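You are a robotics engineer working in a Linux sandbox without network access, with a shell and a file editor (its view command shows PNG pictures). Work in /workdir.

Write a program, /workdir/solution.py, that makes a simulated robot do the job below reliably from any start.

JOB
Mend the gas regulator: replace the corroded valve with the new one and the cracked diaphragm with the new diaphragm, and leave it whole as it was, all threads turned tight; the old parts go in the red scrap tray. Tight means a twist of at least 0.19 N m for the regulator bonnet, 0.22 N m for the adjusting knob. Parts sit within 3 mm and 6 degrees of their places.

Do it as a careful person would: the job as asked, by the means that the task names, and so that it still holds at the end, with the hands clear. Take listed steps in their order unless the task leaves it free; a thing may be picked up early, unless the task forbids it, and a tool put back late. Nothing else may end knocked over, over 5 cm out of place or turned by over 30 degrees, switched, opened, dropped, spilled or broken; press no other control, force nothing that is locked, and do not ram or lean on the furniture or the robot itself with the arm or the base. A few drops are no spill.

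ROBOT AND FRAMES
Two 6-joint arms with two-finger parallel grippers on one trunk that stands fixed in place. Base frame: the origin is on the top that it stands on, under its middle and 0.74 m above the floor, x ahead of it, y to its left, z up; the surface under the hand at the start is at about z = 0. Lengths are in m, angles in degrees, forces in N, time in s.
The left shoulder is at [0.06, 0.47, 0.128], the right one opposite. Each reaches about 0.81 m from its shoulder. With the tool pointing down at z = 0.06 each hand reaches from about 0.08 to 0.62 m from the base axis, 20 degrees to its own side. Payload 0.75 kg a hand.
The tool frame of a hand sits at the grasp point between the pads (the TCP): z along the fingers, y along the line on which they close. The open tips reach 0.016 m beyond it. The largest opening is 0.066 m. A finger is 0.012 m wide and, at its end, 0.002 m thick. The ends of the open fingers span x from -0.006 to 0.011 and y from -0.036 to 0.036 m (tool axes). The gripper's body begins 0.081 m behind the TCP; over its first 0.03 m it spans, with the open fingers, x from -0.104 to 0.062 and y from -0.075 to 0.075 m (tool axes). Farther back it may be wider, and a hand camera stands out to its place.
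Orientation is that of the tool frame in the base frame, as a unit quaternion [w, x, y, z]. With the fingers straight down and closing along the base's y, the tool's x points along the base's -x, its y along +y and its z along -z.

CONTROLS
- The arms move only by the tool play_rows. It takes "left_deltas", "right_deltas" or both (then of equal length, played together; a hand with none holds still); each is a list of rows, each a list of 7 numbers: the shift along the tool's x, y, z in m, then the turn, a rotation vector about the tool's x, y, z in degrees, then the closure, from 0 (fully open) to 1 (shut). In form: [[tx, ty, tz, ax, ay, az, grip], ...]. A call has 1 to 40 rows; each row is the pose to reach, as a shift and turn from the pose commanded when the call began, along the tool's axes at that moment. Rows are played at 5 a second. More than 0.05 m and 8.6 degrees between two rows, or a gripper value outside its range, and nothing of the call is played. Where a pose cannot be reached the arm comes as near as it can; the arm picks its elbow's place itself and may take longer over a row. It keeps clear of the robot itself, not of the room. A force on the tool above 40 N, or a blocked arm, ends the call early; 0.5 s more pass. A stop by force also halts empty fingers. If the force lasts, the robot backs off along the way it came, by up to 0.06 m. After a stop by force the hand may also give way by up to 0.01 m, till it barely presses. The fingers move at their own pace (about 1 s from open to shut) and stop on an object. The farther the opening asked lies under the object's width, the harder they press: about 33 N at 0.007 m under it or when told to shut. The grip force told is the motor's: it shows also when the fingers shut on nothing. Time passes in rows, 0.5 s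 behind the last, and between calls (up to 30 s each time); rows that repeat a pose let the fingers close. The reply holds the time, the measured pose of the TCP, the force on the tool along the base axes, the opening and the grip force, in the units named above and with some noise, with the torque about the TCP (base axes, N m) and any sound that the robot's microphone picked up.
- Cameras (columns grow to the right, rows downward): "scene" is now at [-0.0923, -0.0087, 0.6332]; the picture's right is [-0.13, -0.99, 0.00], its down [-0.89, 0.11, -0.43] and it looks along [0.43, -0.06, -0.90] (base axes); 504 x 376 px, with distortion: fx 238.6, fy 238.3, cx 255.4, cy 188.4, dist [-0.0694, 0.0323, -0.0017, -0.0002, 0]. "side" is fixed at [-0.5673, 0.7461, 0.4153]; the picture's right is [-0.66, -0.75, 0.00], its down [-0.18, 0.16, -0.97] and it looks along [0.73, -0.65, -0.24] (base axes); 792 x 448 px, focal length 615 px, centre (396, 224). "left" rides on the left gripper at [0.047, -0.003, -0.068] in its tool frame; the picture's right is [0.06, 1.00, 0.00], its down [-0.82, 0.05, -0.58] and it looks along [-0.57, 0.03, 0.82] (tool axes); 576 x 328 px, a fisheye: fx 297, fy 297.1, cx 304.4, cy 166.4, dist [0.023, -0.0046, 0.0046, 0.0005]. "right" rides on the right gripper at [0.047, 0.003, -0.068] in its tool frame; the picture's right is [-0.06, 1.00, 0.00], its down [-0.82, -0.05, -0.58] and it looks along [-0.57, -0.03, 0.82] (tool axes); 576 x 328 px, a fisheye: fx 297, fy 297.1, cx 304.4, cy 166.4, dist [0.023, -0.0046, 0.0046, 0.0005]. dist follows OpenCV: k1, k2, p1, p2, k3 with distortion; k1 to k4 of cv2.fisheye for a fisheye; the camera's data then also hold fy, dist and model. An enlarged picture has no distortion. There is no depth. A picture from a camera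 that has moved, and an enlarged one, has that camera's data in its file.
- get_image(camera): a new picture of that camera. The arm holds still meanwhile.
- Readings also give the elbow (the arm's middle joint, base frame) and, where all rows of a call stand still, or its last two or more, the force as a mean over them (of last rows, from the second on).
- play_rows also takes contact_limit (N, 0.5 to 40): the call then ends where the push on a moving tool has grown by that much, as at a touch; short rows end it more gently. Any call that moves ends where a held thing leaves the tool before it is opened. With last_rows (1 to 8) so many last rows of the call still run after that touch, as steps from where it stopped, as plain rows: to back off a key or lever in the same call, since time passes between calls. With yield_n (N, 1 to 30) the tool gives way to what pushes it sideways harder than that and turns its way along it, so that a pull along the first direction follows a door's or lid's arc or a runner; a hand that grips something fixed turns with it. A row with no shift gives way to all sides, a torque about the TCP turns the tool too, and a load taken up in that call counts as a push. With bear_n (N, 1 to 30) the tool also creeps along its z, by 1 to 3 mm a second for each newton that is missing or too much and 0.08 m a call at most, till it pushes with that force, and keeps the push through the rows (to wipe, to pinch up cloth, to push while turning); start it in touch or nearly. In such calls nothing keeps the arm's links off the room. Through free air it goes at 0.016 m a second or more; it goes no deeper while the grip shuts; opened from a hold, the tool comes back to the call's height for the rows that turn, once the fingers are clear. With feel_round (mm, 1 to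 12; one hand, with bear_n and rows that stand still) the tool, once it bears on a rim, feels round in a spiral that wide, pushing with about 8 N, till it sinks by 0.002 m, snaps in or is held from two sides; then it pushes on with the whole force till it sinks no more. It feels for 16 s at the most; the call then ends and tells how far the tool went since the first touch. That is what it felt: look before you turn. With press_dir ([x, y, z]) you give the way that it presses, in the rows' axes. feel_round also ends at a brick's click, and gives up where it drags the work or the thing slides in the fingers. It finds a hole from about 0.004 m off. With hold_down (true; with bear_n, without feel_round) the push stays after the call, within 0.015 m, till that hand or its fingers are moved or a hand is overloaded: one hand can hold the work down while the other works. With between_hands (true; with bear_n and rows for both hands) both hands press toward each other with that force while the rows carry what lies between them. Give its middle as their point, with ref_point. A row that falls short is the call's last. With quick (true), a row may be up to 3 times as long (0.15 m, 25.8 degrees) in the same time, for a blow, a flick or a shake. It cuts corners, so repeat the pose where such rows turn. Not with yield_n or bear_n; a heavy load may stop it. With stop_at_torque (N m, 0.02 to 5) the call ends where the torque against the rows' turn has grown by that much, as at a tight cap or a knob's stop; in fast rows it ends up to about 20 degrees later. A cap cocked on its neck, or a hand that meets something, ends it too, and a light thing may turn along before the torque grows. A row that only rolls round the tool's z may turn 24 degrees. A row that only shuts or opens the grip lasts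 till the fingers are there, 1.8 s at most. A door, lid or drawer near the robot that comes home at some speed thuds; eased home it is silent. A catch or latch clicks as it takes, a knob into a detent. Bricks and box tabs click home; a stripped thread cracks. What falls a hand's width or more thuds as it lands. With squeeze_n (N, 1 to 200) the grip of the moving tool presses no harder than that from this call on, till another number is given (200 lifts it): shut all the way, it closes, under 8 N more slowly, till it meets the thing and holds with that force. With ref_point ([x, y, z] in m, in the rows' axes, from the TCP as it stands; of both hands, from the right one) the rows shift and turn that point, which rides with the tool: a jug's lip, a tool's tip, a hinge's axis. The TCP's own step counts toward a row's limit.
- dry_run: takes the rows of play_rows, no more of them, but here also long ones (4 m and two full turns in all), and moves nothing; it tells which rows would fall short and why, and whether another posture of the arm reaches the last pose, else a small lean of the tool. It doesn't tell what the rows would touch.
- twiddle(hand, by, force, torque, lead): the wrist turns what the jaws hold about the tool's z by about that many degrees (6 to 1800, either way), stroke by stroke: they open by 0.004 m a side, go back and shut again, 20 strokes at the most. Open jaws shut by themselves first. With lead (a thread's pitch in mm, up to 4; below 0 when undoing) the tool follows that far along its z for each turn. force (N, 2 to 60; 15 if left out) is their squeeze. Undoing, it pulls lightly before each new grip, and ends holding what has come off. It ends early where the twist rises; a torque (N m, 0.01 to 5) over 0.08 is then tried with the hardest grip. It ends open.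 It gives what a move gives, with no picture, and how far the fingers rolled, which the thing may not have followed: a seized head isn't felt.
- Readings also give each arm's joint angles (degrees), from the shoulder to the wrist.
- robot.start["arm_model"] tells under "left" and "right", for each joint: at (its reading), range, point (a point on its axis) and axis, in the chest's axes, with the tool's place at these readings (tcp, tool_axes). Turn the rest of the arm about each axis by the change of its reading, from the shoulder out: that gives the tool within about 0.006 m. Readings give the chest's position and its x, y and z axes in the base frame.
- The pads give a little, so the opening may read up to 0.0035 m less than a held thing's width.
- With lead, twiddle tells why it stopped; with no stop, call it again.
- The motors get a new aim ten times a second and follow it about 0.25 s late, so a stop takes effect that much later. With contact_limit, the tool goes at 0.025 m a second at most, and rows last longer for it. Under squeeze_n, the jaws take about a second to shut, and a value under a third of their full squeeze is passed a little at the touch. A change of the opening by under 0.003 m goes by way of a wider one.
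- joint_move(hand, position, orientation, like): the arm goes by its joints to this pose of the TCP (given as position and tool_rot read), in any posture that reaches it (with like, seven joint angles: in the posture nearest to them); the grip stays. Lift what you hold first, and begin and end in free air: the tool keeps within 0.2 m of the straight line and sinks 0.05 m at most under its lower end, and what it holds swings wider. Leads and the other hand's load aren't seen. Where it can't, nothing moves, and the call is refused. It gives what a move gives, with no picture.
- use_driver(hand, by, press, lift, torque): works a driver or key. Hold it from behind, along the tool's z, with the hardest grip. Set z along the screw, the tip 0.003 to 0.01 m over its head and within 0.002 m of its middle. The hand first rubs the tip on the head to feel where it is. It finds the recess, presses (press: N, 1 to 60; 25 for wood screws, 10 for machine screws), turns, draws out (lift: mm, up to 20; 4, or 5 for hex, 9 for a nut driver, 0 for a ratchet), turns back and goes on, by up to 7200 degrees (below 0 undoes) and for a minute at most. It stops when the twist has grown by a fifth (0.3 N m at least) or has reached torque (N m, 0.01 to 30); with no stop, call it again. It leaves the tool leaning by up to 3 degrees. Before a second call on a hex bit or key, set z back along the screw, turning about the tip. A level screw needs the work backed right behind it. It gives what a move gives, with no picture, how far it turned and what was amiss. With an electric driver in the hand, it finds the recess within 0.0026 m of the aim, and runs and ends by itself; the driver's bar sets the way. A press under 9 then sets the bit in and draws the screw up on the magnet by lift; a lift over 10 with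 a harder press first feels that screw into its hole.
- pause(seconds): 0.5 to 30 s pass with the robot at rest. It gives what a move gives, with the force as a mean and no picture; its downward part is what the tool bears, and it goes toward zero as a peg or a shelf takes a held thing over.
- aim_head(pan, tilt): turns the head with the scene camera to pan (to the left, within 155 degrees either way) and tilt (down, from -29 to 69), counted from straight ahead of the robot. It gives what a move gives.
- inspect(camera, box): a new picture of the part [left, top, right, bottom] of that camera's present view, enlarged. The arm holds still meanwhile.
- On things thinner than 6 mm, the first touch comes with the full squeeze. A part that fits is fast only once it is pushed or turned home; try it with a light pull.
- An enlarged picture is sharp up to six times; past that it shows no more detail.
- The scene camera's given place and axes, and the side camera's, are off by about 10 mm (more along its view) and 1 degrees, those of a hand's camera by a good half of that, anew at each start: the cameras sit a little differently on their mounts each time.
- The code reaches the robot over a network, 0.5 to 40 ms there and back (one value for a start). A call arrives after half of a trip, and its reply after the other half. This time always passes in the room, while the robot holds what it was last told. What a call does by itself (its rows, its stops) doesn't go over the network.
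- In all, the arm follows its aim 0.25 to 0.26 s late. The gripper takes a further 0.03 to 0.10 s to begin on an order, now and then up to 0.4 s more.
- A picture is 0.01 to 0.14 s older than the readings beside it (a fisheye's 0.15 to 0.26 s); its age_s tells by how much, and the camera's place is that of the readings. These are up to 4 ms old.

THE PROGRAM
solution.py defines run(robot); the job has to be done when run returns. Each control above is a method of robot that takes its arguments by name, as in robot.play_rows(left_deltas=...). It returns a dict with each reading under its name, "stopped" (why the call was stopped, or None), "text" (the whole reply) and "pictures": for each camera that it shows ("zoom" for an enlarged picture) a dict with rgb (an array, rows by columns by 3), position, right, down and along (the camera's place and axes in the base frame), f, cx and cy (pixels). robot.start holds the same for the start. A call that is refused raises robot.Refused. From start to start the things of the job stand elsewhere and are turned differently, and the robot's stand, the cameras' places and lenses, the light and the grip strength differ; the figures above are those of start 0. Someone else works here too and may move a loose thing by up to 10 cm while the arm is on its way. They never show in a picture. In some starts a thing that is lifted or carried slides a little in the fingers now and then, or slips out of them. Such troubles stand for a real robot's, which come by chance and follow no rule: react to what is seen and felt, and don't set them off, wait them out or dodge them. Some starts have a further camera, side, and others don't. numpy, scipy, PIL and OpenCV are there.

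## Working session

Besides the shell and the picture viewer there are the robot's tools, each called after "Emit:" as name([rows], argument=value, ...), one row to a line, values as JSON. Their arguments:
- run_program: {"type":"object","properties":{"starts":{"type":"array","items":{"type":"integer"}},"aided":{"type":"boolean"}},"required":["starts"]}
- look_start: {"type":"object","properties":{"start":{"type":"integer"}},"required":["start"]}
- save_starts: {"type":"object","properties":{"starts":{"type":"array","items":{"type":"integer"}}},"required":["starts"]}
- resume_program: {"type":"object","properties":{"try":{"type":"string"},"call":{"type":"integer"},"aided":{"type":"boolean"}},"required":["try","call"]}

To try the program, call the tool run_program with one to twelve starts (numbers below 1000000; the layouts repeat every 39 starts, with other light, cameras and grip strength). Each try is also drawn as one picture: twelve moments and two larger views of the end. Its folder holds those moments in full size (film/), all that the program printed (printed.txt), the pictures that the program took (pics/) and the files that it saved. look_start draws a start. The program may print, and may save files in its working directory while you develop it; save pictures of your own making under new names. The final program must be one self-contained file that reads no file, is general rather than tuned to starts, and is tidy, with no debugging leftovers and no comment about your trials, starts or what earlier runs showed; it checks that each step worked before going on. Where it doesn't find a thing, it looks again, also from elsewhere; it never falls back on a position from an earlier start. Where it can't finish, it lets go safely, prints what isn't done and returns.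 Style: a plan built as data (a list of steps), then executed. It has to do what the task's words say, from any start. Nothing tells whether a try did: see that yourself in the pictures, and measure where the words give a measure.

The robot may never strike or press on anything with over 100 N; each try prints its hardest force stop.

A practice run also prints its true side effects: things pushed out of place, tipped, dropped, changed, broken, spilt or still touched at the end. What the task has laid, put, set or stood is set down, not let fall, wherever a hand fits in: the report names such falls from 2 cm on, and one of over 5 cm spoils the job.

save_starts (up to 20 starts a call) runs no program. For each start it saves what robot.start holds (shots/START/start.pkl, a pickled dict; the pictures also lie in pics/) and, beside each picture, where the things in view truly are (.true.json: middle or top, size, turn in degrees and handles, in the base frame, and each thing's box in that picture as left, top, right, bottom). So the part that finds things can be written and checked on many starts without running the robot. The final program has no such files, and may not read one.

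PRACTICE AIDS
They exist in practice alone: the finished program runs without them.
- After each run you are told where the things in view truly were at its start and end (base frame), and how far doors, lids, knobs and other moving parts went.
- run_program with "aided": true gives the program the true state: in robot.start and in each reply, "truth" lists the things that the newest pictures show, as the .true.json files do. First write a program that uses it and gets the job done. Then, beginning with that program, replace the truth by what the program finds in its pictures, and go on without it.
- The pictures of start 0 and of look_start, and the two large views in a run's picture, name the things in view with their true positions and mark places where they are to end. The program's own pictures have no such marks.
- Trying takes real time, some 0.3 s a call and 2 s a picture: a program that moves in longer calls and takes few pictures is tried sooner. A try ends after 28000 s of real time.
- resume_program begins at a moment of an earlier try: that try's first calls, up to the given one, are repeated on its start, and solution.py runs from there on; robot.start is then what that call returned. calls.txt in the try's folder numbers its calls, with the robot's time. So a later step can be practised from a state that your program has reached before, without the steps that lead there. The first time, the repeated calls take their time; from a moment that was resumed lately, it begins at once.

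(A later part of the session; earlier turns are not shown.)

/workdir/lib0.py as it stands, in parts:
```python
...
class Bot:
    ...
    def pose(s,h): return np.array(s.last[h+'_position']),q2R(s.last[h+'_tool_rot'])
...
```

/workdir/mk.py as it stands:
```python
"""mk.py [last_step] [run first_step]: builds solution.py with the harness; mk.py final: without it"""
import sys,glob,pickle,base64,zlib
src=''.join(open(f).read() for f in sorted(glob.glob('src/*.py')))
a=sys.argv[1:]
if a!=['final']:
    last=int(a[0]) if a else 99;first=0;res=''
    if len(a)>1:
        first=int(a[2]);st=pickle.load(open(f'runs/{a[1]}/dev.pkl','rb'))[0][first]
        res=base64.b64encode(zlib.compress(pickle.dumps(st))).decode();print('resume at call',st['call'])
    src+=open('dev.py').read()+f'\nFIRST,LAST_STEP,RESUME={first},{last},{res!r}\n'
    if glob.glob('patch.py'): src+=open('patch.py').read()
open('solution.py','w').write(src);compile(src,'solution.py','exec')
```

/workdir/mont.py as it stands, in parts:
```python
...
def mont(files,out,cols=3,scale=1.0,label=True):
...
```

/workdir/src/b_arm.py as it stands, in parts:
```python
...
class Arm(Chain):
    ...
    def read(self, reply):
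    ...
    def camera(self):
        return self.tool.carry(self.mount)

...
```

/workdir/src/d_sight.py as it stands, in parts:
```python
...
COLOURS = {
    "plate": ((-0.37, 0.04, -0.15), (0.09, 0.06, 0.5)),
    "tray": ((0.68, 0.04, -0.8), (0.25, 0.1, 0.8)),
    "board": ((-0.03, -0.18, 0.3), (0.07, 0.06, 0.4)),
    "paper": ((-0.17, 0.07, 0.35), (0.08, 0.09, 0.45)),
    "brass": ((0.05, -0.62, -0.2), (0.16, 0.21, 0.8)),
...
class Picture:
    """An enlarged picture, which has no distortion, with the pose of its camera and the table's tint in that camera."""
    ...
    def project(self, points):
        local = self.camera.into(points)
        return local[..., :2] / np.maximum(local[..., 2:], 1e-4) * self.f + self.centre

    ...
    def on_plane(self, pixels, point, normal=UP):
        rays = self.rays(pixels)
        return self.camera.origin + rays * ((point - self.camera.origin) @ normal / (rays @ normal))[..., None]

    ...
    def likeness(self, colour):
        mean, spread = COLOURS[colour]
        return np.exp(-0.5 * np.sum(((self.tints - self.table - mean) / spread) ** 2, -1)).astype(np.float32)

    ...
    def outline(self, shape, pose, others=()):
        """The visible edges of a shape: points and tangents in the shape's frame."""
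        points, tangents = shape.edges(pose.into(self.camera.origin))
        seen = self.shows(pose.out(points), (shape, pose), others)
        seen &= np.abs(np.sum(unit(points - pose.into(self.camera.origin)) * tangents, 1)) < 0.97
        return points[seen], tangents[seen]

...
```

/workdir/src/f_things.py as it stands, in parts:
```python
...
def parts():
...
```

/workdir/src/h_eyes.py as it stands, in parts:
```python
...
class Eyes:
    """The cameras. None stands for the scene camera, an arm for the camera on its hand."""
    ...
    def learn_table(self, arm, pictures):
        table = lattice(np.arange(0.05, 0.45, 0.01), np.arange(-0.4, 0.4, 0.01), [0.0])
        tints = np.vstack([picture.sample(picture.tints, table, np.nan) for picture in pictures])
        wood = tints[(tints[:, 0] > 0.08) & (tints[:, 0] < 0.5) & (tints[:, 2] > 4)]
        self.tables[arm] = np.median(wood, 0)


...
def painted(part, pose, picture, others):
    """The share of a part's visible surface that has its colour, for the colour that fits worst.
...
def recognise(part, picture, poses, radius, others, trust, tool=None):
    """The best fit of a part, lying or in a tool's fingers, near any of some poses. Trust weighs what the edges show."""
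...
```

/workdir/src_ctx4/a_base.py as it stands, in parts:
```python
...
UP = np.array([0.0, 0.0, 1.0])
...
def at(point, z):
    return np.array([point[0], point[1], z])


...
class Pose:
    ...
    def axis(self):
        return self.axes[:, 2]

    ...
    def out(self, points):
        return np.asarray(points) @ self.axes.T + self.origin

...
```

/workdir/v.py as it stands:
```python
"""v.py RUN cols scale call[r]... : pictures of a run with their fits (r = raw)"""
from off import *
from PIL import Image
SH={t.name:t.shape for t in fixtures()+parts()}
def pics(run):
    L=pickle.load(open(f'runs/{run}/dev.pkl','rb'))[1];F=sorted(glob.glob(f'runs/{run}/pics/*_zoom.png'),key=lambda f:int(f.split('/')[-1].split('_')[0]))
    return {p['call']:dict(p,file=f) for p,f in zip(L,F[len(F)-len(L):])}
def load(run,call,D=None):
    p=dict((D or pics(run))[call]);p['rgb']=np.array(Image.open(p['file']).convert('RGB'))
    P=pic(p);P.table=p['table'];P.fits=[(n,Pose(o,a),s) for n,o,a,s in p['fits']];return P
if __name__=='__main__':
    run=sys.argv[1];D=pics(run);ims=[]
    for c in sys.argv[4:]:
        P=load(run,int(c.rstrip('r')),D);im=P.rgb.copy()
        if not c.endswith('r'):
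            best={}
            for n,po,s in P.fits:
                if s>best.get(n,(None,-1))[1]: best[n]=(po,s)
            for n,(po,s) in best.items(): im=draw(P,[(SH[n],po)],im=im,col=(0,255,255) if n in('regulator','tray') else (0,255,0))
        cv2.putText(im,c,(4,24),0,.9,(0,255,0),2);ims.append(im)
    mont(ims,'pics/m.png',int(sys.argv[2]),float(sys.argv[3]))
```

View /workdir/runs/028_start24/film.png

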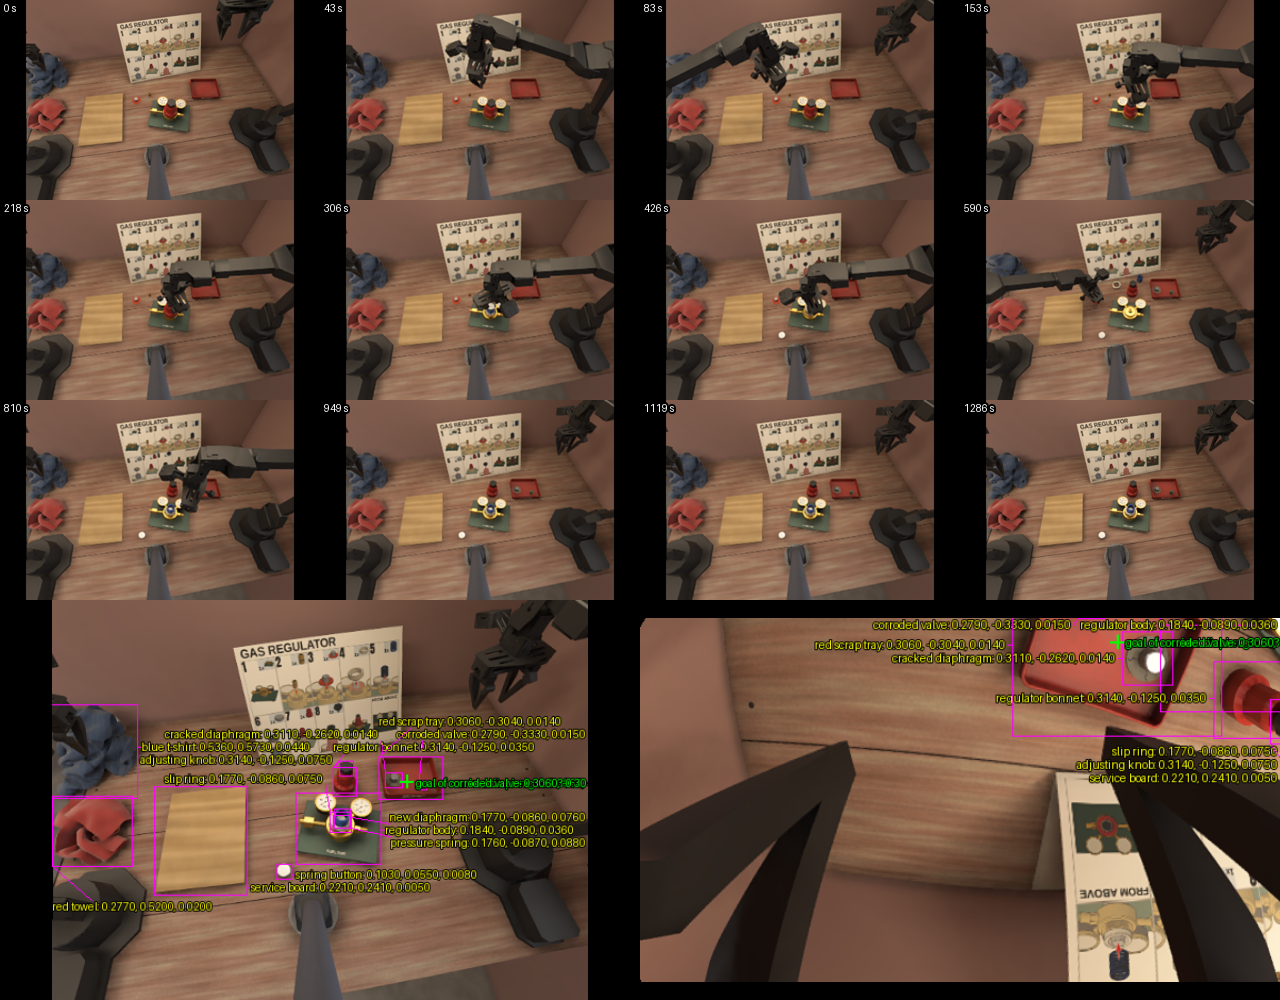

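```bash
cd /workdir; ls runs/028_start24 runs/028_start24/pics | head -30; ls runs/028_start24/pics | wc -l; ls runs/028_start24/pics | tail -30; sed -n '480,640p' runs/028_start24/calls.txt | cut -c1-110; cat dev.py
```

```text
runs/028_start24:
calls.txt
film
film.png
pics
printed.txt
solution.py

runs/028_start24/pics:
000_left.json
000_left.png
000_right.json
000_right.png
000_scene.json
000_scene.png
000_side.json
000_side.png
006_zoom.json
006_zoom.png
007_zoom.json
007_zoom.png
008_zoom.json
008_zoom.png
009_zoom.json
009_zoom.png
010_zoom.json
010_zoom.png
011_zoom.json
011_zoom.png
013_zoom.json
298
632_zoom.json
632_zoom.png
637_zoom.json
637_zoom.png
641_zoom.json
641_zoom.png
644_zoom.json
644_zoom.png
648_zoom.json
648_zoom.png
652_zoom.json
652_zoom.png
656_zoom.json
656_zoom.png
660_zoom.json
660_zoom.png
664_zoom.json
664_zoom.png
667_zoom.json
667_zoom.png
671_zoom.json
671_zoom.png
676_zoom.json
676_zoom.png
679_zoom.json
679_zoom.png
683_zoom.json
683_zoom.png
687_zoom.json
687_zoom.png
480 781.6 s inspect
481 786.7 s play_rows
482 793.5 s play_rows
483 798.1 s play_rows
484 798.1 s inspect
485 804.3 s play_rows
486 805.9 s play_rows
487 809.9 s play_rows
488 809.9 s inspect
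489 814.9 s play_rows
490 818.1 s play_rows
491 818.1 s inspect
492 823.0 s play_rows
493 829.7 s play_rows
494 834.3 s play_rows
495 834.3 s inspect
496 840.8 s play_rows
497 842.1 s play_rows
498 845.9 s play_rows
499 845.9 s inspect
500 850.7 s play_rows
501 853.9 s play_rows
502 853.9 s inspect
503 858.4 s play_rows
504 865.1 s play_rows
505 869.7 s play_rows
506 869.8 s inspect
507 876.4 s play_rows
508 877.8 s play_rows
509 881.6 s play_rows
510 881.6 s inspect
511 886.5 s play_rows
512 889.7 s play_rows
513 889.7 s inspect
514 895.2 s play_rows
515 902.0 s play_rows
516 906.5 s play_rows
517 906.6 s inspect
518 913.1 s play_rows
519 914.7 s play_rows
520 918.4 s play_rows
521 918.5 s inspect
522 923.3 s play_rows
523 926.5 s play_rows
524 926.5 s inspect
525 931.5 s play_rows
526 938.2 s play_rows
527 942.8 s play_rows
528 942.8 s inspect
529 949.5 s play_rows
530 950.8 s play_rows
531 954.6 s play_rows
532 954.6 s inspect
533 959.3 s play_rows
534 962.5 s play_rows
535 962.5 s inspect
536 967.2 s play_rows
537 973.9 s play_rows
538 978.5 s play_rows
539 978.5 s inspect
540 985.2 s play_rows
541 986.7 s play_rows
542 990.5 s play_rows
543 990.5 s inspect
544 995.4 s play_rows
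545 998.5 s play_rows
546 998.6 s inspect
547 1003.5 s play_rows
548 1010.2 s play_rows
549 1015.0 s play_rows
550 1015.1 s inspect
551 1021.7 s play_rows
552 1023.2 s play_rows
553 1027.0 s play_rows
554 1027.0 s inspect
555 1031.8 s play_rows
556 1035.0 s play_rows
557 1035.0 s inspect
558 1039.6 s play_rows
559 1046.4 s play_rows
560 1051.0 s play_rows
561 1051.0 s inspect
562 1057.6 s play_rows
563 1058.9 s play_rows
564 1062.7 s play_rows
565 1062.7 s inspect
566 1067.6 s play_rows
567 1070.8 s play_rows
568 1070.8 s inspect
569 1075.5 s play_rows
570 1082.2 s play_rows
571 1086.8 s play_rows
572 1086.9 s inspect
573 1093.5 s play_rows
574 1095.0 s play_rows
575 1099.0 s play_rows
576 1099.0 s inspect
577 1103.9 s play_rows
578 1107.1 s play_rows
579 1107.2 s inspect
580 1112.0 s play_rows
581 1118.7 s play_rows
582 1123.3 s play_rows
583 1123.4 s inspect
584 1129.9 s play_rows
585 1131.4 s play_rows
586 1135.2 s play_rows
587 1135.2 s inspect
588 1140.3 s play_rows
589 1143.5 s play_rows
590 1143.5 s inspect
591 1148.4 s play_rows
592 1155.1 s play_rows
593 1159.9 s play_rows
594 1160.0 s inspect
595 1166.3 s play_rows
596 1167.7 s play_rows
597 1171.5 s play_rows
598 1171.5 s inspect
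599 1176.5 s play_rows
600 1179.7 s play_rows
601 1179.7 s inspect
602 1185.0 s play_rows
603 1191.7 s play_rows
604 1196.3 s play_rows
605 1196.3 s inspect
606 1202.9 s play_rows
607 1204.2 s play_rows
608 1208.2 s play_rows
609 1208.2 s inspect
610 1212.9 s play_rows
611 1216.1 s play_rows
612 1216.1 s inspect
613 1221.6 s play_rows
614 1228.3 s play_rows
615 1232.9 s play_rows
616 1232.9 s inspect
617 1239.4 s play_rows
618 1241.0 s play_rows
619 1244.9 s play_rows
620 1245.0 s inspect
621 1249.6 s play_rows
622 1252.8 s play_rows
623 1252.8 s inspect
624 1257.5 s play_rows
625 1264.3 s play_rows
626 1269.0 s play_rows
627 1269.1 s inspect
628 1275.8 s play_rows
629 1277.1 s play_rows
630 1281.1 s play_rows
631 1281.1 s inspect
632 1286.4 s play_rows


# ================= development harness (not part of the final program) =================
import pickle, time as _time, base64, traceback, zlib
np.set_printoptions(suppress=True, linewidth=200, precision=2)
LOG = open('log.txt', 'w')
CALLS = [0]; PICS = []; LAST = {}
def log(*a): print(f'[{CALLS[0]}]', *a, file=LOG, flush=True)
def mm(v): return np.round(np.asarray(v) * 1000, 1)
def pstr(p): return 'None' if p is None else f'{mm(p.origin)} tilt {p.tilt:.1f}@{heading(p.axis):.0f}'
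class Spy:
    def __init__(s, robot): s.r = robot; s.start = robot.start; s.Refused = robot.Refused
    def play_rows(s, **k):
        CALLS[0] += 1
        r = (s.trouble(k) if hasattr(s, 'trouble') else None) or s.r.play_rows(**k); LAST['r'] = r
        keys = ('time', 'left', 'right', 'chest', 'head')
        x = ' | '.join(l for l in r['text'].split('\n') if l and not l.startswith(keys))
        if r['stopped'] or 'sound' in x.lower() or 'heard' in x.lower(): log('  REPLY', r['stopped'], x[:300])
        return r
    def inspect(s, **k):
        CALLS[0] += 1
        r = s.r.inspect(**k); LAST['truth'] = r.get('truth'); return r
def wrap_method(cls, name, after):
    f = getattr(cls, name)
    def g(self, *a, **k):
        t = _time.process_time(); r = f(self, *a, **k); after(self, r, _time.process_time() - t, *a, **k); return r
    setattr(cls, name, g)
def _took(self, P, t, arm, box):
    P.call = CALLS[0]
    PICS.append(dict(call=CALLS[0], hand=arm.hand if arm else 'scene', C=P.camera.origin, R=P.camera.axes, table=P.table, f=P.zoom['f'], cx=P.zoom['cx'], cy=P.zoom['cy'],
                     truth=LAST.get('truth'), fits=[], **(dict(width=arm.width, tool=(arm.tool.origin, arm.tool.axes), q=arm.q) if arm else {})))
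wrap_method(Eyes, 'take', _took)
def _followed(a, r, t, joints, *x, **k):
    e = a.tool.origin - a.tool_at(joints[-1]).origin
    log(f'      {a.hand[0]} n{len(joints)} at {mm(a.tool.origin)} err {mm(e)} q5 {math.degrees(a.q[5]):.0f} F {a.force} Tz {a.torque[2]:.2f} w {a.width*1000:.1f}')
wrap_method(Arm, 'follow', _followed)
wrap_method(Arm, 'nudge', lambda a, r, t, pose: log(f'      {a.hand[0]} nudge at {mm(a.tool.origin)} err {mm(a.tool.origin - pose.origin)} tilt {angle(a.tool.axis, pose.axis):.1f} F {a.force} w {a.width*1000:.1f}'))
wrap_method(Arm, 'open_to', lambda a, r, t, w: log(f'     open {w*1000:.0f} -> {a.width*1000:.1f} at {mm(a.tool.origin)} Tz {a.torque[2]:.2f}'))
wrap_method(Arm, 'creep', lambda a, r, t, pose, *x: log(f'    creep {r} miss {mm(a.tool.origin - pose.origin)}'))
def _tstr(p): return f'{mm(p.origin)} yaw {heading(-p.axes[:,0]):.0f} lean {180-p.tilt:.0f}'
wrap_method(Planner, 'grasp', lambda s, r, t, part, goal: log(f'  grasp {part.name} NONE' if r is None else f'  grasp {part.name} {r[0].hand} {_tstr(r[1])} rise {r[2]*1000:.0f} w {r[3]*1000:.0f} cpu {t:.1f}'))
_recognise, _fit_fixture = recognise, fit_fixture
def _note(picture, name, fit):
    if fit.pose is not None: [p for p in PICS if p['call'] == picture.call][0]['fits'].append((name, fit.pose.origin, fit.pose.axes, fit.score))
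def recognise(part, picture, poses, radius, others, trust, tool=None):
    f = _recognise(part, picture, poses, radius, others, trust, tool); _note(picture, part.name, f)
    tr = [t for t in LAST.get('truth') or [] if t['name'].endswith(part.name.split()[-1]) and (' ' not in part.name or t['name'] == part.name)]
    log(f'   see {part.name} n{len(poses)} {f.score:.2f} {pstr(f.pose)}', f'inhand {mm(tool.relate(f.pose).origin)} slant {angle(tool.axis, -f.pose.axis):.1f}' if tool and f.pose else '',
        *[f"TRUE {t['centre']} t{t['tilt']}" for t in tr])
    return f
def fit_fixture(fixture, picture, near, *a, **k):
    f = _fit_fixture(fixture, picture, near, *a, **k); _note(picture, fixture.name, f)
    log(f'   fit {fixture.name} {f.score:.2f} {mm(f.pose.origin)} yaw {heading(f.pose.axes[:,0]):.1f}'); return f
_recover = Mechanic.recover
def _rec(self, m): log('  MISHAP', m); return _recover(self, m)
Mechanic.recover = _rec
def state_of(m):
    P = lambda p: None if p is None else (p.origin, p.axes)
    return dict(arms=[dict(zeros=a.zeros, longer=a.longer, mount=P(a.mount), aim=a.aim, drift=a.drift, closure=a.closure, table=m.eyes.tables.get(a)) for a in m.arms],
                scene=P(m.eyes.scene), table=m.eyes.tables.get(None), lens={k: m.eyes.lens[k] for k in ('f', 'cx', 'cy')},
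                poses={t.name: P(t.pose) for t in (*m.bench.fixtures, *m.bench.parts.values())}, busy=m.busy and m.busy.hand, call=CALLS[0])
def restore(m, s):
    P = lambda p: None if p is None else Pose(*p)
    for a, d in zip(m.arms, s['arms']):
        a.zeros, a.longer, a.mount, a.aim, a.drift, a.closure = d['zeros'], d['longer'], P(d['mount']), d['aim'], d['drift'], d['closure']; m.eyes.tables[a] = d['table']
        if s['busy'] == a.hand: m.busy = a
    m.eyes.scene, m.eyes.tables[None], m.eyes.lens = P(s['scene']), s['table'], dict(s['lens'], rgb=np.zeros((376, 504, 3)))
    for t in (*m.bench.fixtures, *m.bench.parts.values()): t.pose = P(s['poses'][t.name])
    CALLS[0] = s['call']
STATES = {}
_init = Mechanic.__init__
def _mechanic(self, robot):
    if RESUME: robot.start = dict(robot.start, pictures={'scene': dict(position=[0, 0, 0], right=[1, 0, 0], down=[0, 1, 0], along=[0, 0, 1])})
    _init(self, robot)
    if RESUME: restore(self, pickle.loads(zlib.decompress(base64.b64decode(RESUME))))
Mechanic.__init__ = _mechanic
def _step(k, title, step):
    def go(m, *a):
        STATES[k] = state_of(m); log(f'STEP {k} {title}  real {_time.time() - T0:.0f}s cpu {_time.process_time():.0f}s')
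        return step(m, *a)
    return go
_run = run
def run(robot):
    global PLAN, T0
    T0 = _time.time()
    PLAN = [(t, _step(k, t, s), *a) for k, (t, s, *a) in enumerate(PLAN)][FIRST:LAST_STEP]
    try: _run(Spy(robot))
    except Exception: log(traceback.format_exc()); print(traceback.format_exc()[-700:])
    finally:
        log(f'END real {_time.time() - T0:.0f}s'); pickle.dump((STATES, PICS), open('dev.pkl', 'wb'))
```

```bash
cd /workdir && cat mont.py; ls runs/028_start24/pics/*.png | tr '\n' ' ' | sed 's#runs/028_start24/pics/##g'; cat runs/028_start24/pics/687_zoom.json; echo; cd runs/028_start24/pics && python3 ../../../mont.py /workdir/pics/m.png 4 0.55 $(ls *_zoom.png | tail -12)
```

```text
import sys,numpy as np
from PIL import Image, ImageDraw
def mont(files,out,cols=3,scale=1.0,label=True):
    ims=[Image.open(f).convert('RGB') if isinstance(f,str) else Image.fromarray(f) for f in files]
    ims=[i.resize((int(i.width*scale),int(i.height*scale)),Image.LANCZOS) for i in ims]
    w=max(i.width for i in ims);h=max(i.height for i in ims)
    rows=(len(ims)+cols-1)//cols
    M=Image.new('RGB',(w*cols,h*rows))
    for k,i in enumerate(ims):
        if label and isinstance(files[k],str): ImageDraw.Draw(i).text((3,3),files[k].split('/')[-1],fill=(0,255,0))
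        M.paste(i,((k%cols)*w,(k//cols)*h))
    M.save(out)
if __name__=='__main__':
    mont(sys.argv[4:],sys.argv[1],int(sys.argv[2]),float(sys.argv[3]))
000_left.png 000_right.png 000_scene.png 000_side.png 006_zoom.png 007_zoom.png 008_zoom.png 009_zoom.png 010_zoom.png 011_zoom.png 013_zoom.png 016_zoom.png 018_zoom.png 021_zoom.png 023_zoom.png 026_zoom.png 028_zoom.png 031_zoom.png 033_zoom.png 036_zoom.png 040_zoom.png 042_zoom.png 045_zoom.png 047_zoom.png 050_zoom.png 052_zoom.png 055_zoom.png 057_zoom.png 060_zoom.png 063_zoom.png 065_zoom.png 067_zoom.png 068_zoom.png 069_zoom.png 070_zoom.png 071_zoom.png 072_zoom.png 074_zoom.png 075_zoom.png 076_zoom.png 077_zoom.png 078_zoom.png 079_zoom.png 080_zoom.png 081_zoom.png 083_zoom.png 084_zoom.png 085_zoom.png 086_zoom.png 087_zoom.png 088_zoom.png 089_zoom.png 090_zoom.png 091_zoom.png 094_zoom.png 095_zoom.png 097_zoom.png 102_zoom.png 172_zoom.png 174_zoom.png 184_zoom.png 187_zoom.png 201_zoom.png 203_zoom.png 212_zoom.png 217_zoom.png 220_zoom.png 245_zoom.png 247_zoom.png 256_zoom.png 260_zoom.png 279_zoom.png 281_zoom.png 290_zoom.png 294_zoom.png 309_zoom.png 312_zoom.png 313_zoom.png 320_zoom.png 323_zoom.png 335_zoom.png 337_zoom.png 338_zoom.png 347_zoom.png 350_zoom.png 366_zoom.png 368_zoom.png 380_zoom.png 383_zoom.png 387_zoom.png 400_zoom.png 402_zoom.png 423_zoom.png 426_zoom.png 430_zoom.png 446_zoom.png 448_zoom.png 467_zoom.png 470_zoom.png 474_zoom.png 487_zoom.png 489_zoom.png 509_zoom.png 512_zoom.png 514_zoom.png 519_zoom.png 524_zoom.png 527_zoom.png 531_zoom.png 536_zoom.png 539_zoom.png 543_zoom.png 547_zoom.png 551_zoom.png 555_zoom.png 559_zoom.png 562_zoom.png 567_zoom.png 571_zoom.png 574_zoom.png 578_zoom.png 583_zoom.png 586_zoom.png 590_zoom.png 594_zoom.png 597_zoom.png 602_zoom.png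 606_zoom.png 609_zoom.png 613_zoom.png 618_zoom.png 621_zoom.png 625_zoom.png 629_zoom.png 632_zoom.png 637_zoom.png 641_zoom.png 644_zoom.png 648_zoom.png 652_zoom.png 656_zoom.png 660_zoom.png 664_zoom.png 667_zoom.png 671_zoom.png 676_zoom.png 679_zoom.png 683_zoom.png 687_zoom.png {"position": [0.1106, -0.1839, 0.2633], "right": [-0.7963, 0.6045, -0.024], "down": [0.4854, 0.6621, 0.5709], "along": [0.3609, 0.443, -0.8207], "f": 803.3, "cx": 301.6, "cy": 332.9, "age_s": 0.186}
```

View /workdir/pics/m.png

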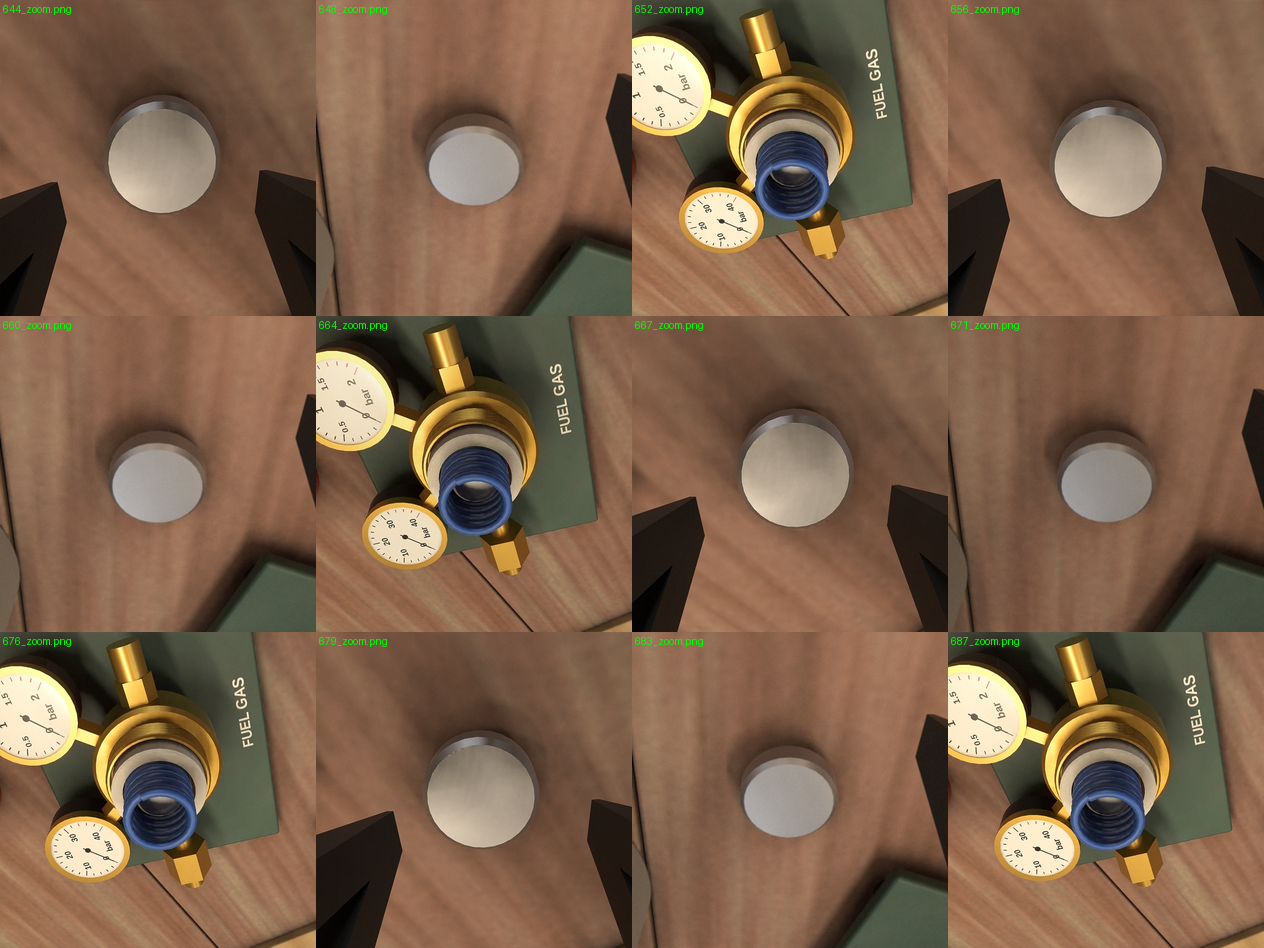

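```bash
cd /workdir && cat > t33.py <<'E'
import json,sys,glob
from PIL import Image
import importlib.util
src=''.join(open(f).read() for f in sorted(glob.glob('src/*.py')))
exec(src)
def P(run,n):
    j=json.load(open(f'runs/{run}/pics/{n:03d}_zoom.json'));j['rgb']=np.array(Image.open(f'runs/{run}/pics/{n:03d}_zoom.png').convert('RGB'))
    ax=Rotation.from_matrix(np.c_[j['right'],j['down'],j['along']]).as_matrix()
    return Picture(j,Pose(j['position'],ax))
run='028_start24'
e=Eyes.__new__(Eyes);e.tables={}
e.learn_table('r',[P(run,n) for n in (13,16,18,21,23,26,28,31,33,36)]);print(e.tables)
button=[p for p in parts() if p.name=='button'][0]
for n,uv in ((644,(295,290)),(648,(287,310)),(679,(300,300)),(683,(285,305))):
    p=P(run,n);p.table=e.tables['r']
    t=(p.tints-p.table)[uv[1]-40:uv[1]+40,uv[0]-40:uv[0]+40].reshape(-1,3)
    print(n,np.percentile(t,[10,50,90],axis=0).round(2).tolist(),'likeness',np.median(p.likeness('steel')[uv[1]-40:uv[1]+40,uv[0]-40:uv[0]+40]).round(3), p.camera.axis.round(2))
print(COLOURS['steel'])
E
python3 t33.py; cat t26.py | head -50; cat t27.py | head -40; cat rp.py; ls runs | awk -F_ '{print $1}' | uniq -c | tail -12
```

```text
{'r': array([ 0.30712652, -0.287138  ,  4.6908145 ], dtype=float32)}
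644 [[-0.22, 0.15, 0.24], [-0.22, 0.16, 0.34], [-0.21, 0.16, 0.42]] likeness 0.957 [ 0.41  0.41 -0.81]
648 [[-0.28, 0.24, 0.39], [-0.27, 0.25, 0.41], [-0.26, 0.27, 0.46]] likeness 0.223 [ 0.03 -0.55 -0.83]
679 [[-0.22, 0.15, 0.27], [-0.22, 0.16, 0.37], [-0.21, 0.17, 0.45]] likeness 0.953 [ 0.36  0.45 -0.81]
683 [[-0.28, 0.23, 0.34], [-0.26, 0.25, 0.37], [-0.25, 0.26, 0.41]] likeness 0.248 [ 0.03 -0.54 -0.84]
((-0.22, 0.14, 0.35), (0.08, 0.07, 0.55))
"""replay in-hand looks, chained; report jumps"""
from rp import *
from multiprocessing import Pool
def one(d):
    run=d[5:];S,D=data(run);out=[];prev=None;seq=[]
    for l in open(d+'/log.txt'):
        if ' grasp ' in l or 'STEP 3' in l: seq.append(None)
        if 'inhand' in l and ' n1 ' in l: seq.append((int(l[1:l.index(']')]),l.split('see ')[1].split(' n1')[0]))
    for e in seq:
        if e is None: prev=None;continue
        c,name=e;P=load(run,c,D);tool=Pose(*D[c]['tool']);old=tool.relate([Pose(o,a) for n,o,a,s in D[c]['fits'] if n==name][0])
        if prev is None: prev=old;continue
        B,_=bench_at(run,c);part=B.parts[name];part.pose=None
        f=recognise_held(part,P,tool.carry(prev),tool,B);new=tool.relate(f.pose);ends=np.outer([0,part.shape.height],UP)
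        tr=[t for t in D[c]['truth'] or [] if t['name'].endswith(name.split()[-1]) and (' ' not in name or t['name']==name)]
        out.append((run,c,name,f.score,np.abs(new.out(ends)-prev.out(ends)).max()*1000,np.abs(new.out(ends)-old.out(ends)).max()*1000,f.pose.tilt,tool.carry(old).tilt,tr[0]['tilt'] if tr else -1));prev=new
    return out
R=sum(Pool(2).map(one,sorted(glob.glob('runs/02[13]_start*'))),[])
for n in sorted({r[2] for r in R}):
    r=np.array([x[3:] for x in R if x[2]==n]);k=r[:,5]>=0;print(n,len(r),'score',np.percentile(r[:,0],[0,5,50]).round(2),'jump',np.percentile(r[:,1],[50,90,100]).round(1),'tilt err new/old',np.percentile(abs(r[k,3]-r[k,5]),[50,95,100]).round(1),np.percentile(abs(r[k,4]-r[k,5]),[50,95,100]).round(1))
for x in R:
    if x[4]>1.5 or x[5]>1.5: print(x[0][:3],x[0][9:],*x[1:3],np.round(x[3:],2))
"""replay resting looks with all resting poses; compare with truth"""
from rp import *
from multiprocessing import Pool
def one(d):
    run=d[5:];S,D=data(run);out=[];inhand=set();seen={}
    for l in open(d+'/log.txt'):
        if 'inhand' in l: inhand.add(int(l[1:l.index(']')]))
    for c,p in D.items():
        for name in {f[0] for f in p['fits']}-{'regulator','tray','board','leaflet'}:
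            if c in inhand: continue
            sc=max(f[3] for f in p['fits'] if f[0]==name);old=best_fit(run,c,name);B,k=bench_at(run,c);part=B.parts[name]
            tr=[t for t in p['truth'] or [] if t['name'].endswith(name.split()[-1]) and (' ' not in name or t['name']==name)]
            near=lambda po:bool(tr) and norm(po.out(part.shape.middle)[:2]-tr[0]['centre'][:2])<.012 and (abs(po.tilt-tr[0]['tilt'])<15 or name in('spring','ring') and abs(180-po.tilt-tr[0]['tilt'])<15)
            seen[name]=seen.get(name,0)+1
            if near(old) and sc>.5 and (c+len(name))%7 or not near(old) and sc<.25 or name=='bonnet' and seen[name]>3: continue
            P=load(run,c,D);part.pose=old;floor=part.floor(old);floor=0 if abs(floor)<.006 else floor
            f=max(recognise_lying(part,P,[old],.012,B),recognise_lying(part,P,resting_poses(part,part.centre,floor),.025,B))
            out.append((run,c,name,near(old),bool(f.pose) and near(f.pose),sc,f.score,f.pose.tilt if f.pose else -1,tr[0]['tilt'] if tr else -1))
    return out
R=sum(Pool(2).map(one,sorted(glob.glob('runs/02[134]_start*'))),[]);pickle.dump(R,open('/tmp/t27.pkl','wb'))
for n in sorted({r[2] for r in R}):
    print(n,'true',np.sort([x[6] for x in R if x[2]==n and x[4]])[:6].round(2),sum(x[2]==n and x[4] for x in R),'false',np.sort([x[6] for x in R if x[2]==n and not x[4]])[::-1][:6].round(2))
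for x in R:
    if x[4] and x[6]<.4 or not x[4] and (x[6]>.33 or x[3]): print(x[0][:3],x[0][9:],*x[1:5],np.round(x[5:],2))
"""offline replay helpers: bench state at a call"""
from v import *
from functools import lru_cache
@lru_cache(None)
def data(run): return pickle.load(open(f'runs/{run}/dev.pkl','rb'))[0],pics(run)
def bench_at(run,call):
    S,D=data(run);k=max(k for k in S if S[k]['call']<call);B=Bench();T={t.name:t for t in (*B.fixtures,*B.parts.values())}
    for n,t in T.items(): p=S[k]['poses'][n];t.pose=p and Pose(*p)
    for c in sorted(D):
        if S[k]['call']<c<=call:
            for n,o,a,s in D[c]['fits']:
                if n=='regulator' and s>.36: B.move(B.regulator,Pose(o,a))
    return B,k
class Fake(Chain):
    width=OPENING
    tool=property(lambda s:s.tool_at(s.q))
def fakes():
    arms=[Fake('right'),Fake('left')]
    for a in arms: a.q=posture(a,*HOME)
    return arms
def best_fit(run,call,name):
    F=[(s,Pose(o,a)) for n,o,a,s in data(run)[1][call]['fits'] if n==name];return max(F,key=lambda f:f[0])[1]
     10 017
      1 018
      3 019
      1 020
     12 021
      1 022
     12 023
     12 024
      1 025
      1 026
     12 027
     10 028
```

```bash
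cd /workdir && cat off.py | head -60; cat >> t33.py <<'E'
ims=[]
for n,uv in ((644,(295,290)),(648,(287,310)),(656,(292,300)),(679,(300,300))):
    p=P(run,n);p.table=e.tables['r']
    for floor in (-0.008,-0.004,0,0.004,0.008):
        c=p.on_plane(np.array(uv),(floor+.015)*UP)
        f=recognise(button,p,[Pose(at(c,floor))],.012,[],lambda q:1)
        print(n,floor,'score %.2f'%f.score,(f.pose.origin*1000).round(1),'tilt %.1f'%f.pose.tilt,'painted %.2f'%painted(button,f.pose,p,[]))
        if floor==0:
            im=cv2.resize(p.rgb,None,fx=2,fy=2,interpolation=cv2.INTER_CUBIC)
            pts,_=p.outline(button.shape,f.pose)
            for u,v in p.project(f.pose.out(pts)): cv2.circle(im,(int(2*u+1),int(2*v+1)),1,(0,255,0),-1)
            ims.append(im[280:860,300:880])
from mont import mont
mont(ims,'pics/m.png',2,1)
E
python3 t33.py | tail -20
```

```text
"""offline helpers"""
import glob,pickle,sys,time
for _f in sorted(glob.glob('src/*.py')): exec(compile(open(_f).read(),_f,'exec'))
from mont import mont
np.set_printoptions(suppress=True,linewidth=170,precision=2)
def shots(d): return pickle.load(open((f'runs/{d}' if d.endswith('/') else glob.glob(f'runs/{d}*')[0])+'/shots.pkl','rb'))
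def pic(p):
    P=Picture(p,Pose(p['C'],p['R']),[(Fingers(p['width']),Pose(*p['tool']))] if 'width' in p else []);P.raw=p;return P
def draw(P,items,others=(),k=1,im=None,col=(0,255,0)):
    im=cv2.resize(P.rgb,None,fx=k,fy=k,interpolation=cv2.INTER_CUBIC) if im is None else im
    for sh,po in items:
        pts,_=P.outline(sh,po,others)
        for u in (P.project(po.out(pts))+.5)*k-.5: cv2.circle(im,tuple(int(x) for x in np.round(u*16)),14,col,-1,cv2.LINE_AA,4)
    return im
644 -0.008 score 0.40 [102.7  47.2   0. ] tilt 3.6 painted 1.00
644 -0.004 score 0.66 [102.7  45.3   2.6] tilt 2.7 painted 1.00
644 0 score 0.66 [102.7  45.3   2.5] tilt 2.6 painted 1.00
644 0.004 score 0.66 [102.7  45.3   2.6] tilt 2.7 painted 1.00
644 0.008 score 0.66 [102.7  45.3   2.6] tilt 2.6 painted 1.00
648 -0.008 score 0.65 [108.5  63.4  -7.9] tilt 3.0 painted 1.00
648 -0.004 score 0.65 [108.5  63.4  -7.8] tilt 3.0 painted 1.00
648 0 score 0.65 [108.5  63.5  -7.7] tilt 3.1 painted 1.00
648 0.004 score 0.65 [108.6  63.4  -7.8] tilt 3.0 painted 1.00
648 0.008 score 0.65 [108.5  63.5  -7.8] tilt 3.1 painted 1.00
656 -0.008 score 0.40 [103.4  46.3   0. ] tilt 3.0 painted 1.00
656 -0.004 score 0.66 [103.6  44.5   2.5] tilt 2.7 painted 1.00
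656 0 score 0.64 [103.5  44.6   2.5] tilt 2.6 painted 1.00
656 0.004 score 0.66 [103.5  44.5   2.6] tilt 2.7 painted 1.00
656 0.008 score 0.66 [103.6  44.5   2.6] tilt 2.7 painted 1.00
679 -0.008 score 0.65 [103.1  44.4   2.7] tilt 2.6 painted 1.00
679 -0.004 score 0.65 [103.1  44.4   2.7] tilt 2.6 painted 1.00
679 0 score 0.54 [103.1  44.4   2.6] tilt 2.6 painted 1.00
679 0.004 score 0.65 [103.1  44.4   2.7] tilt 2.7 painted 1.00
679 0.008 score 0.65 [103.1  44.4   2.7] tilt 2.7 painted 1.00
```

View /workdir/pics/m.png

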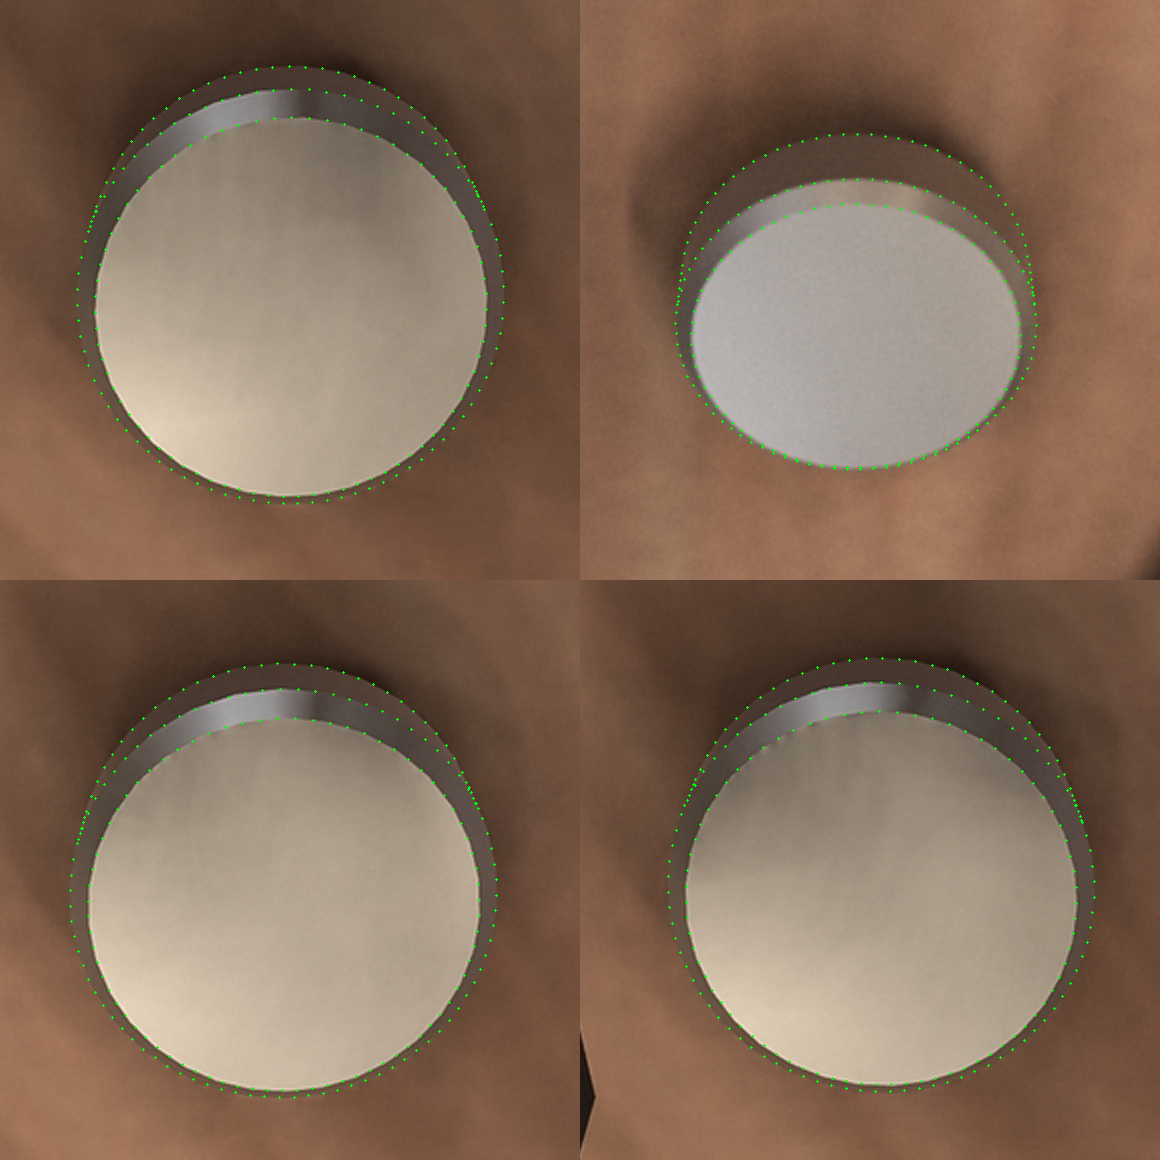

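```bash
cd /workdir && python3 mk.py 15
```

```text
(no output)
```

Emit:
run_program(starts=[24], aided=true)

```text
start 24: the program ran to its end; ended at 1331 s after 660 calls; force stops 0; side effects: none; picture: runs/029_start24/film.png
truly, at the start (base frame, m): regulator body middle [0.184, -0.089, 0.036], turned -108.0 degrees; new valve middle [0.316, -0.004, 0.011], turned -61.0 degrees; new diaphragm middle [0.296, 0.069, 0.01], turned -68.0 degrees; regulator bonnet middle [0.177, -0.086, 0.093], turned -108.0 degrees; adjusting knob middle [0.177, -0.086, 0.133], turned -108.0 degrees; scrap tray top [0.306, -0.304, 0.004], turned -97.0 degrees; red towel middle [0.277, 0.52, 0.02], its own corners [[0.239, 0.515, 0.001], [0.199, 0.45, 0.022], [0.226, 0.476, 0.032], [0.307, 0.642, 0.001]], 25% lying open; blue t-shirt middle [0.536, 0.573, 0.044], its own corners (two of the hem, then the upper outer ends) [[0.526, 0.668, 0.005], [0.554, 0.563, 0.002], [0.406, 0.653, 0.012], [0.595, 0.643, 0.001]], the middle of its top edge [0.504, 0.463, 0.004], 12% lying open; bent rod middle [0.225, 0.682, 0.022], turned -88.0 degrees; red scrap tray middle [0.306, -0.304, 0.014], turned -97.0 degrees; service board middle [0.221, 0.241, 0.005], turned -92.0 degrees; bent rod middle [0.225, 0.764, 0.022], turned -92.0 degrees; regulator leaflet middle [0.526, -0.107, 0.133], turned -85.0 degrees; rod board middle [0.151, 0.764, 0.01], turned -90.0 degrees
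truly, at the end (base frame, m): regulator body middle [0.184, -0.089, 0.036], turned -108.0 degrees; new valve middle [0.177, -0.086, 0.069], turned -48.0 degrees; new diaphragm middle [0.177, -0.086, 0.076], turned -87.0 degrees; slip ring middle [0.177, -0.086, 0.075], turned -120.0 degrees; pressure spring middle [0.177, -0.086, 0.088], turned -78.0 degrees; spring button middle [0.103, 0.052, 0.008], turned 110.0 degrees; regulator bonnet middle [0.314, -0.124, 0.035], turned 15.0 degrees; adjusting knob middle [0.314, -0.124, 0.075], turned 15.0 degrees; corroded valve middle [0.33, -0.327, 0.015], turned -170.0 degrees; cracked diaphragm middle [0.288, -0.27, 0.014], turned -154.0 degrees; scrap tray top [0.306, -0.304, 0.004], turned -97.0 degrees; red towel middle [0.277, 0.52, 0.02], its own corners [[0.239, 0.515, 0.001], [0.199, 0.45, 0.022], [0.226, 0.476, 0.032], [0.307, 0.642, 0.001]], 25% lying open; red scrap tray middle [0.306, -0.304, 0.014], turned -97.0 degrees; service board middle [0.221, 0.241, 0.005], turned -92.0 degrees; blue t-shirt middle [0.536, 0.573, 0.044], its own corners (two of the hem, then the upper outer ends) [[0.526, 0.668, 0.005], [0.554, 0.563, 0.002], [0.406, 0.653, 0.012], [0.595, 0.643, 0.001]], the middle of its top edge [0.504, 0.463, 0.004], 12% lying open; bent rod middle [0.225, 0.682, 0.022], turned -88.0 degrees
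the button is not where it was; trying again
the button is not where it was; trying again
the button is not where it was; trying again
the button is not where it was; trying again
the button is not where it was; trying again
the button is not where it was; trying again
the button is not where it was; trying again
the button is not where it was; trying again
the button is not where it was; trying again
the button is not where it was; trying again
the button is not where it was; trying again
the button is not where it was; trying again
the button is not where it was; trying again
the button is not where it was; trying again
the button is not where it was; trying again
the button is not where it was; trying again
Stopped: the button cannot be brought to the seat. Not done: put the button back.
```

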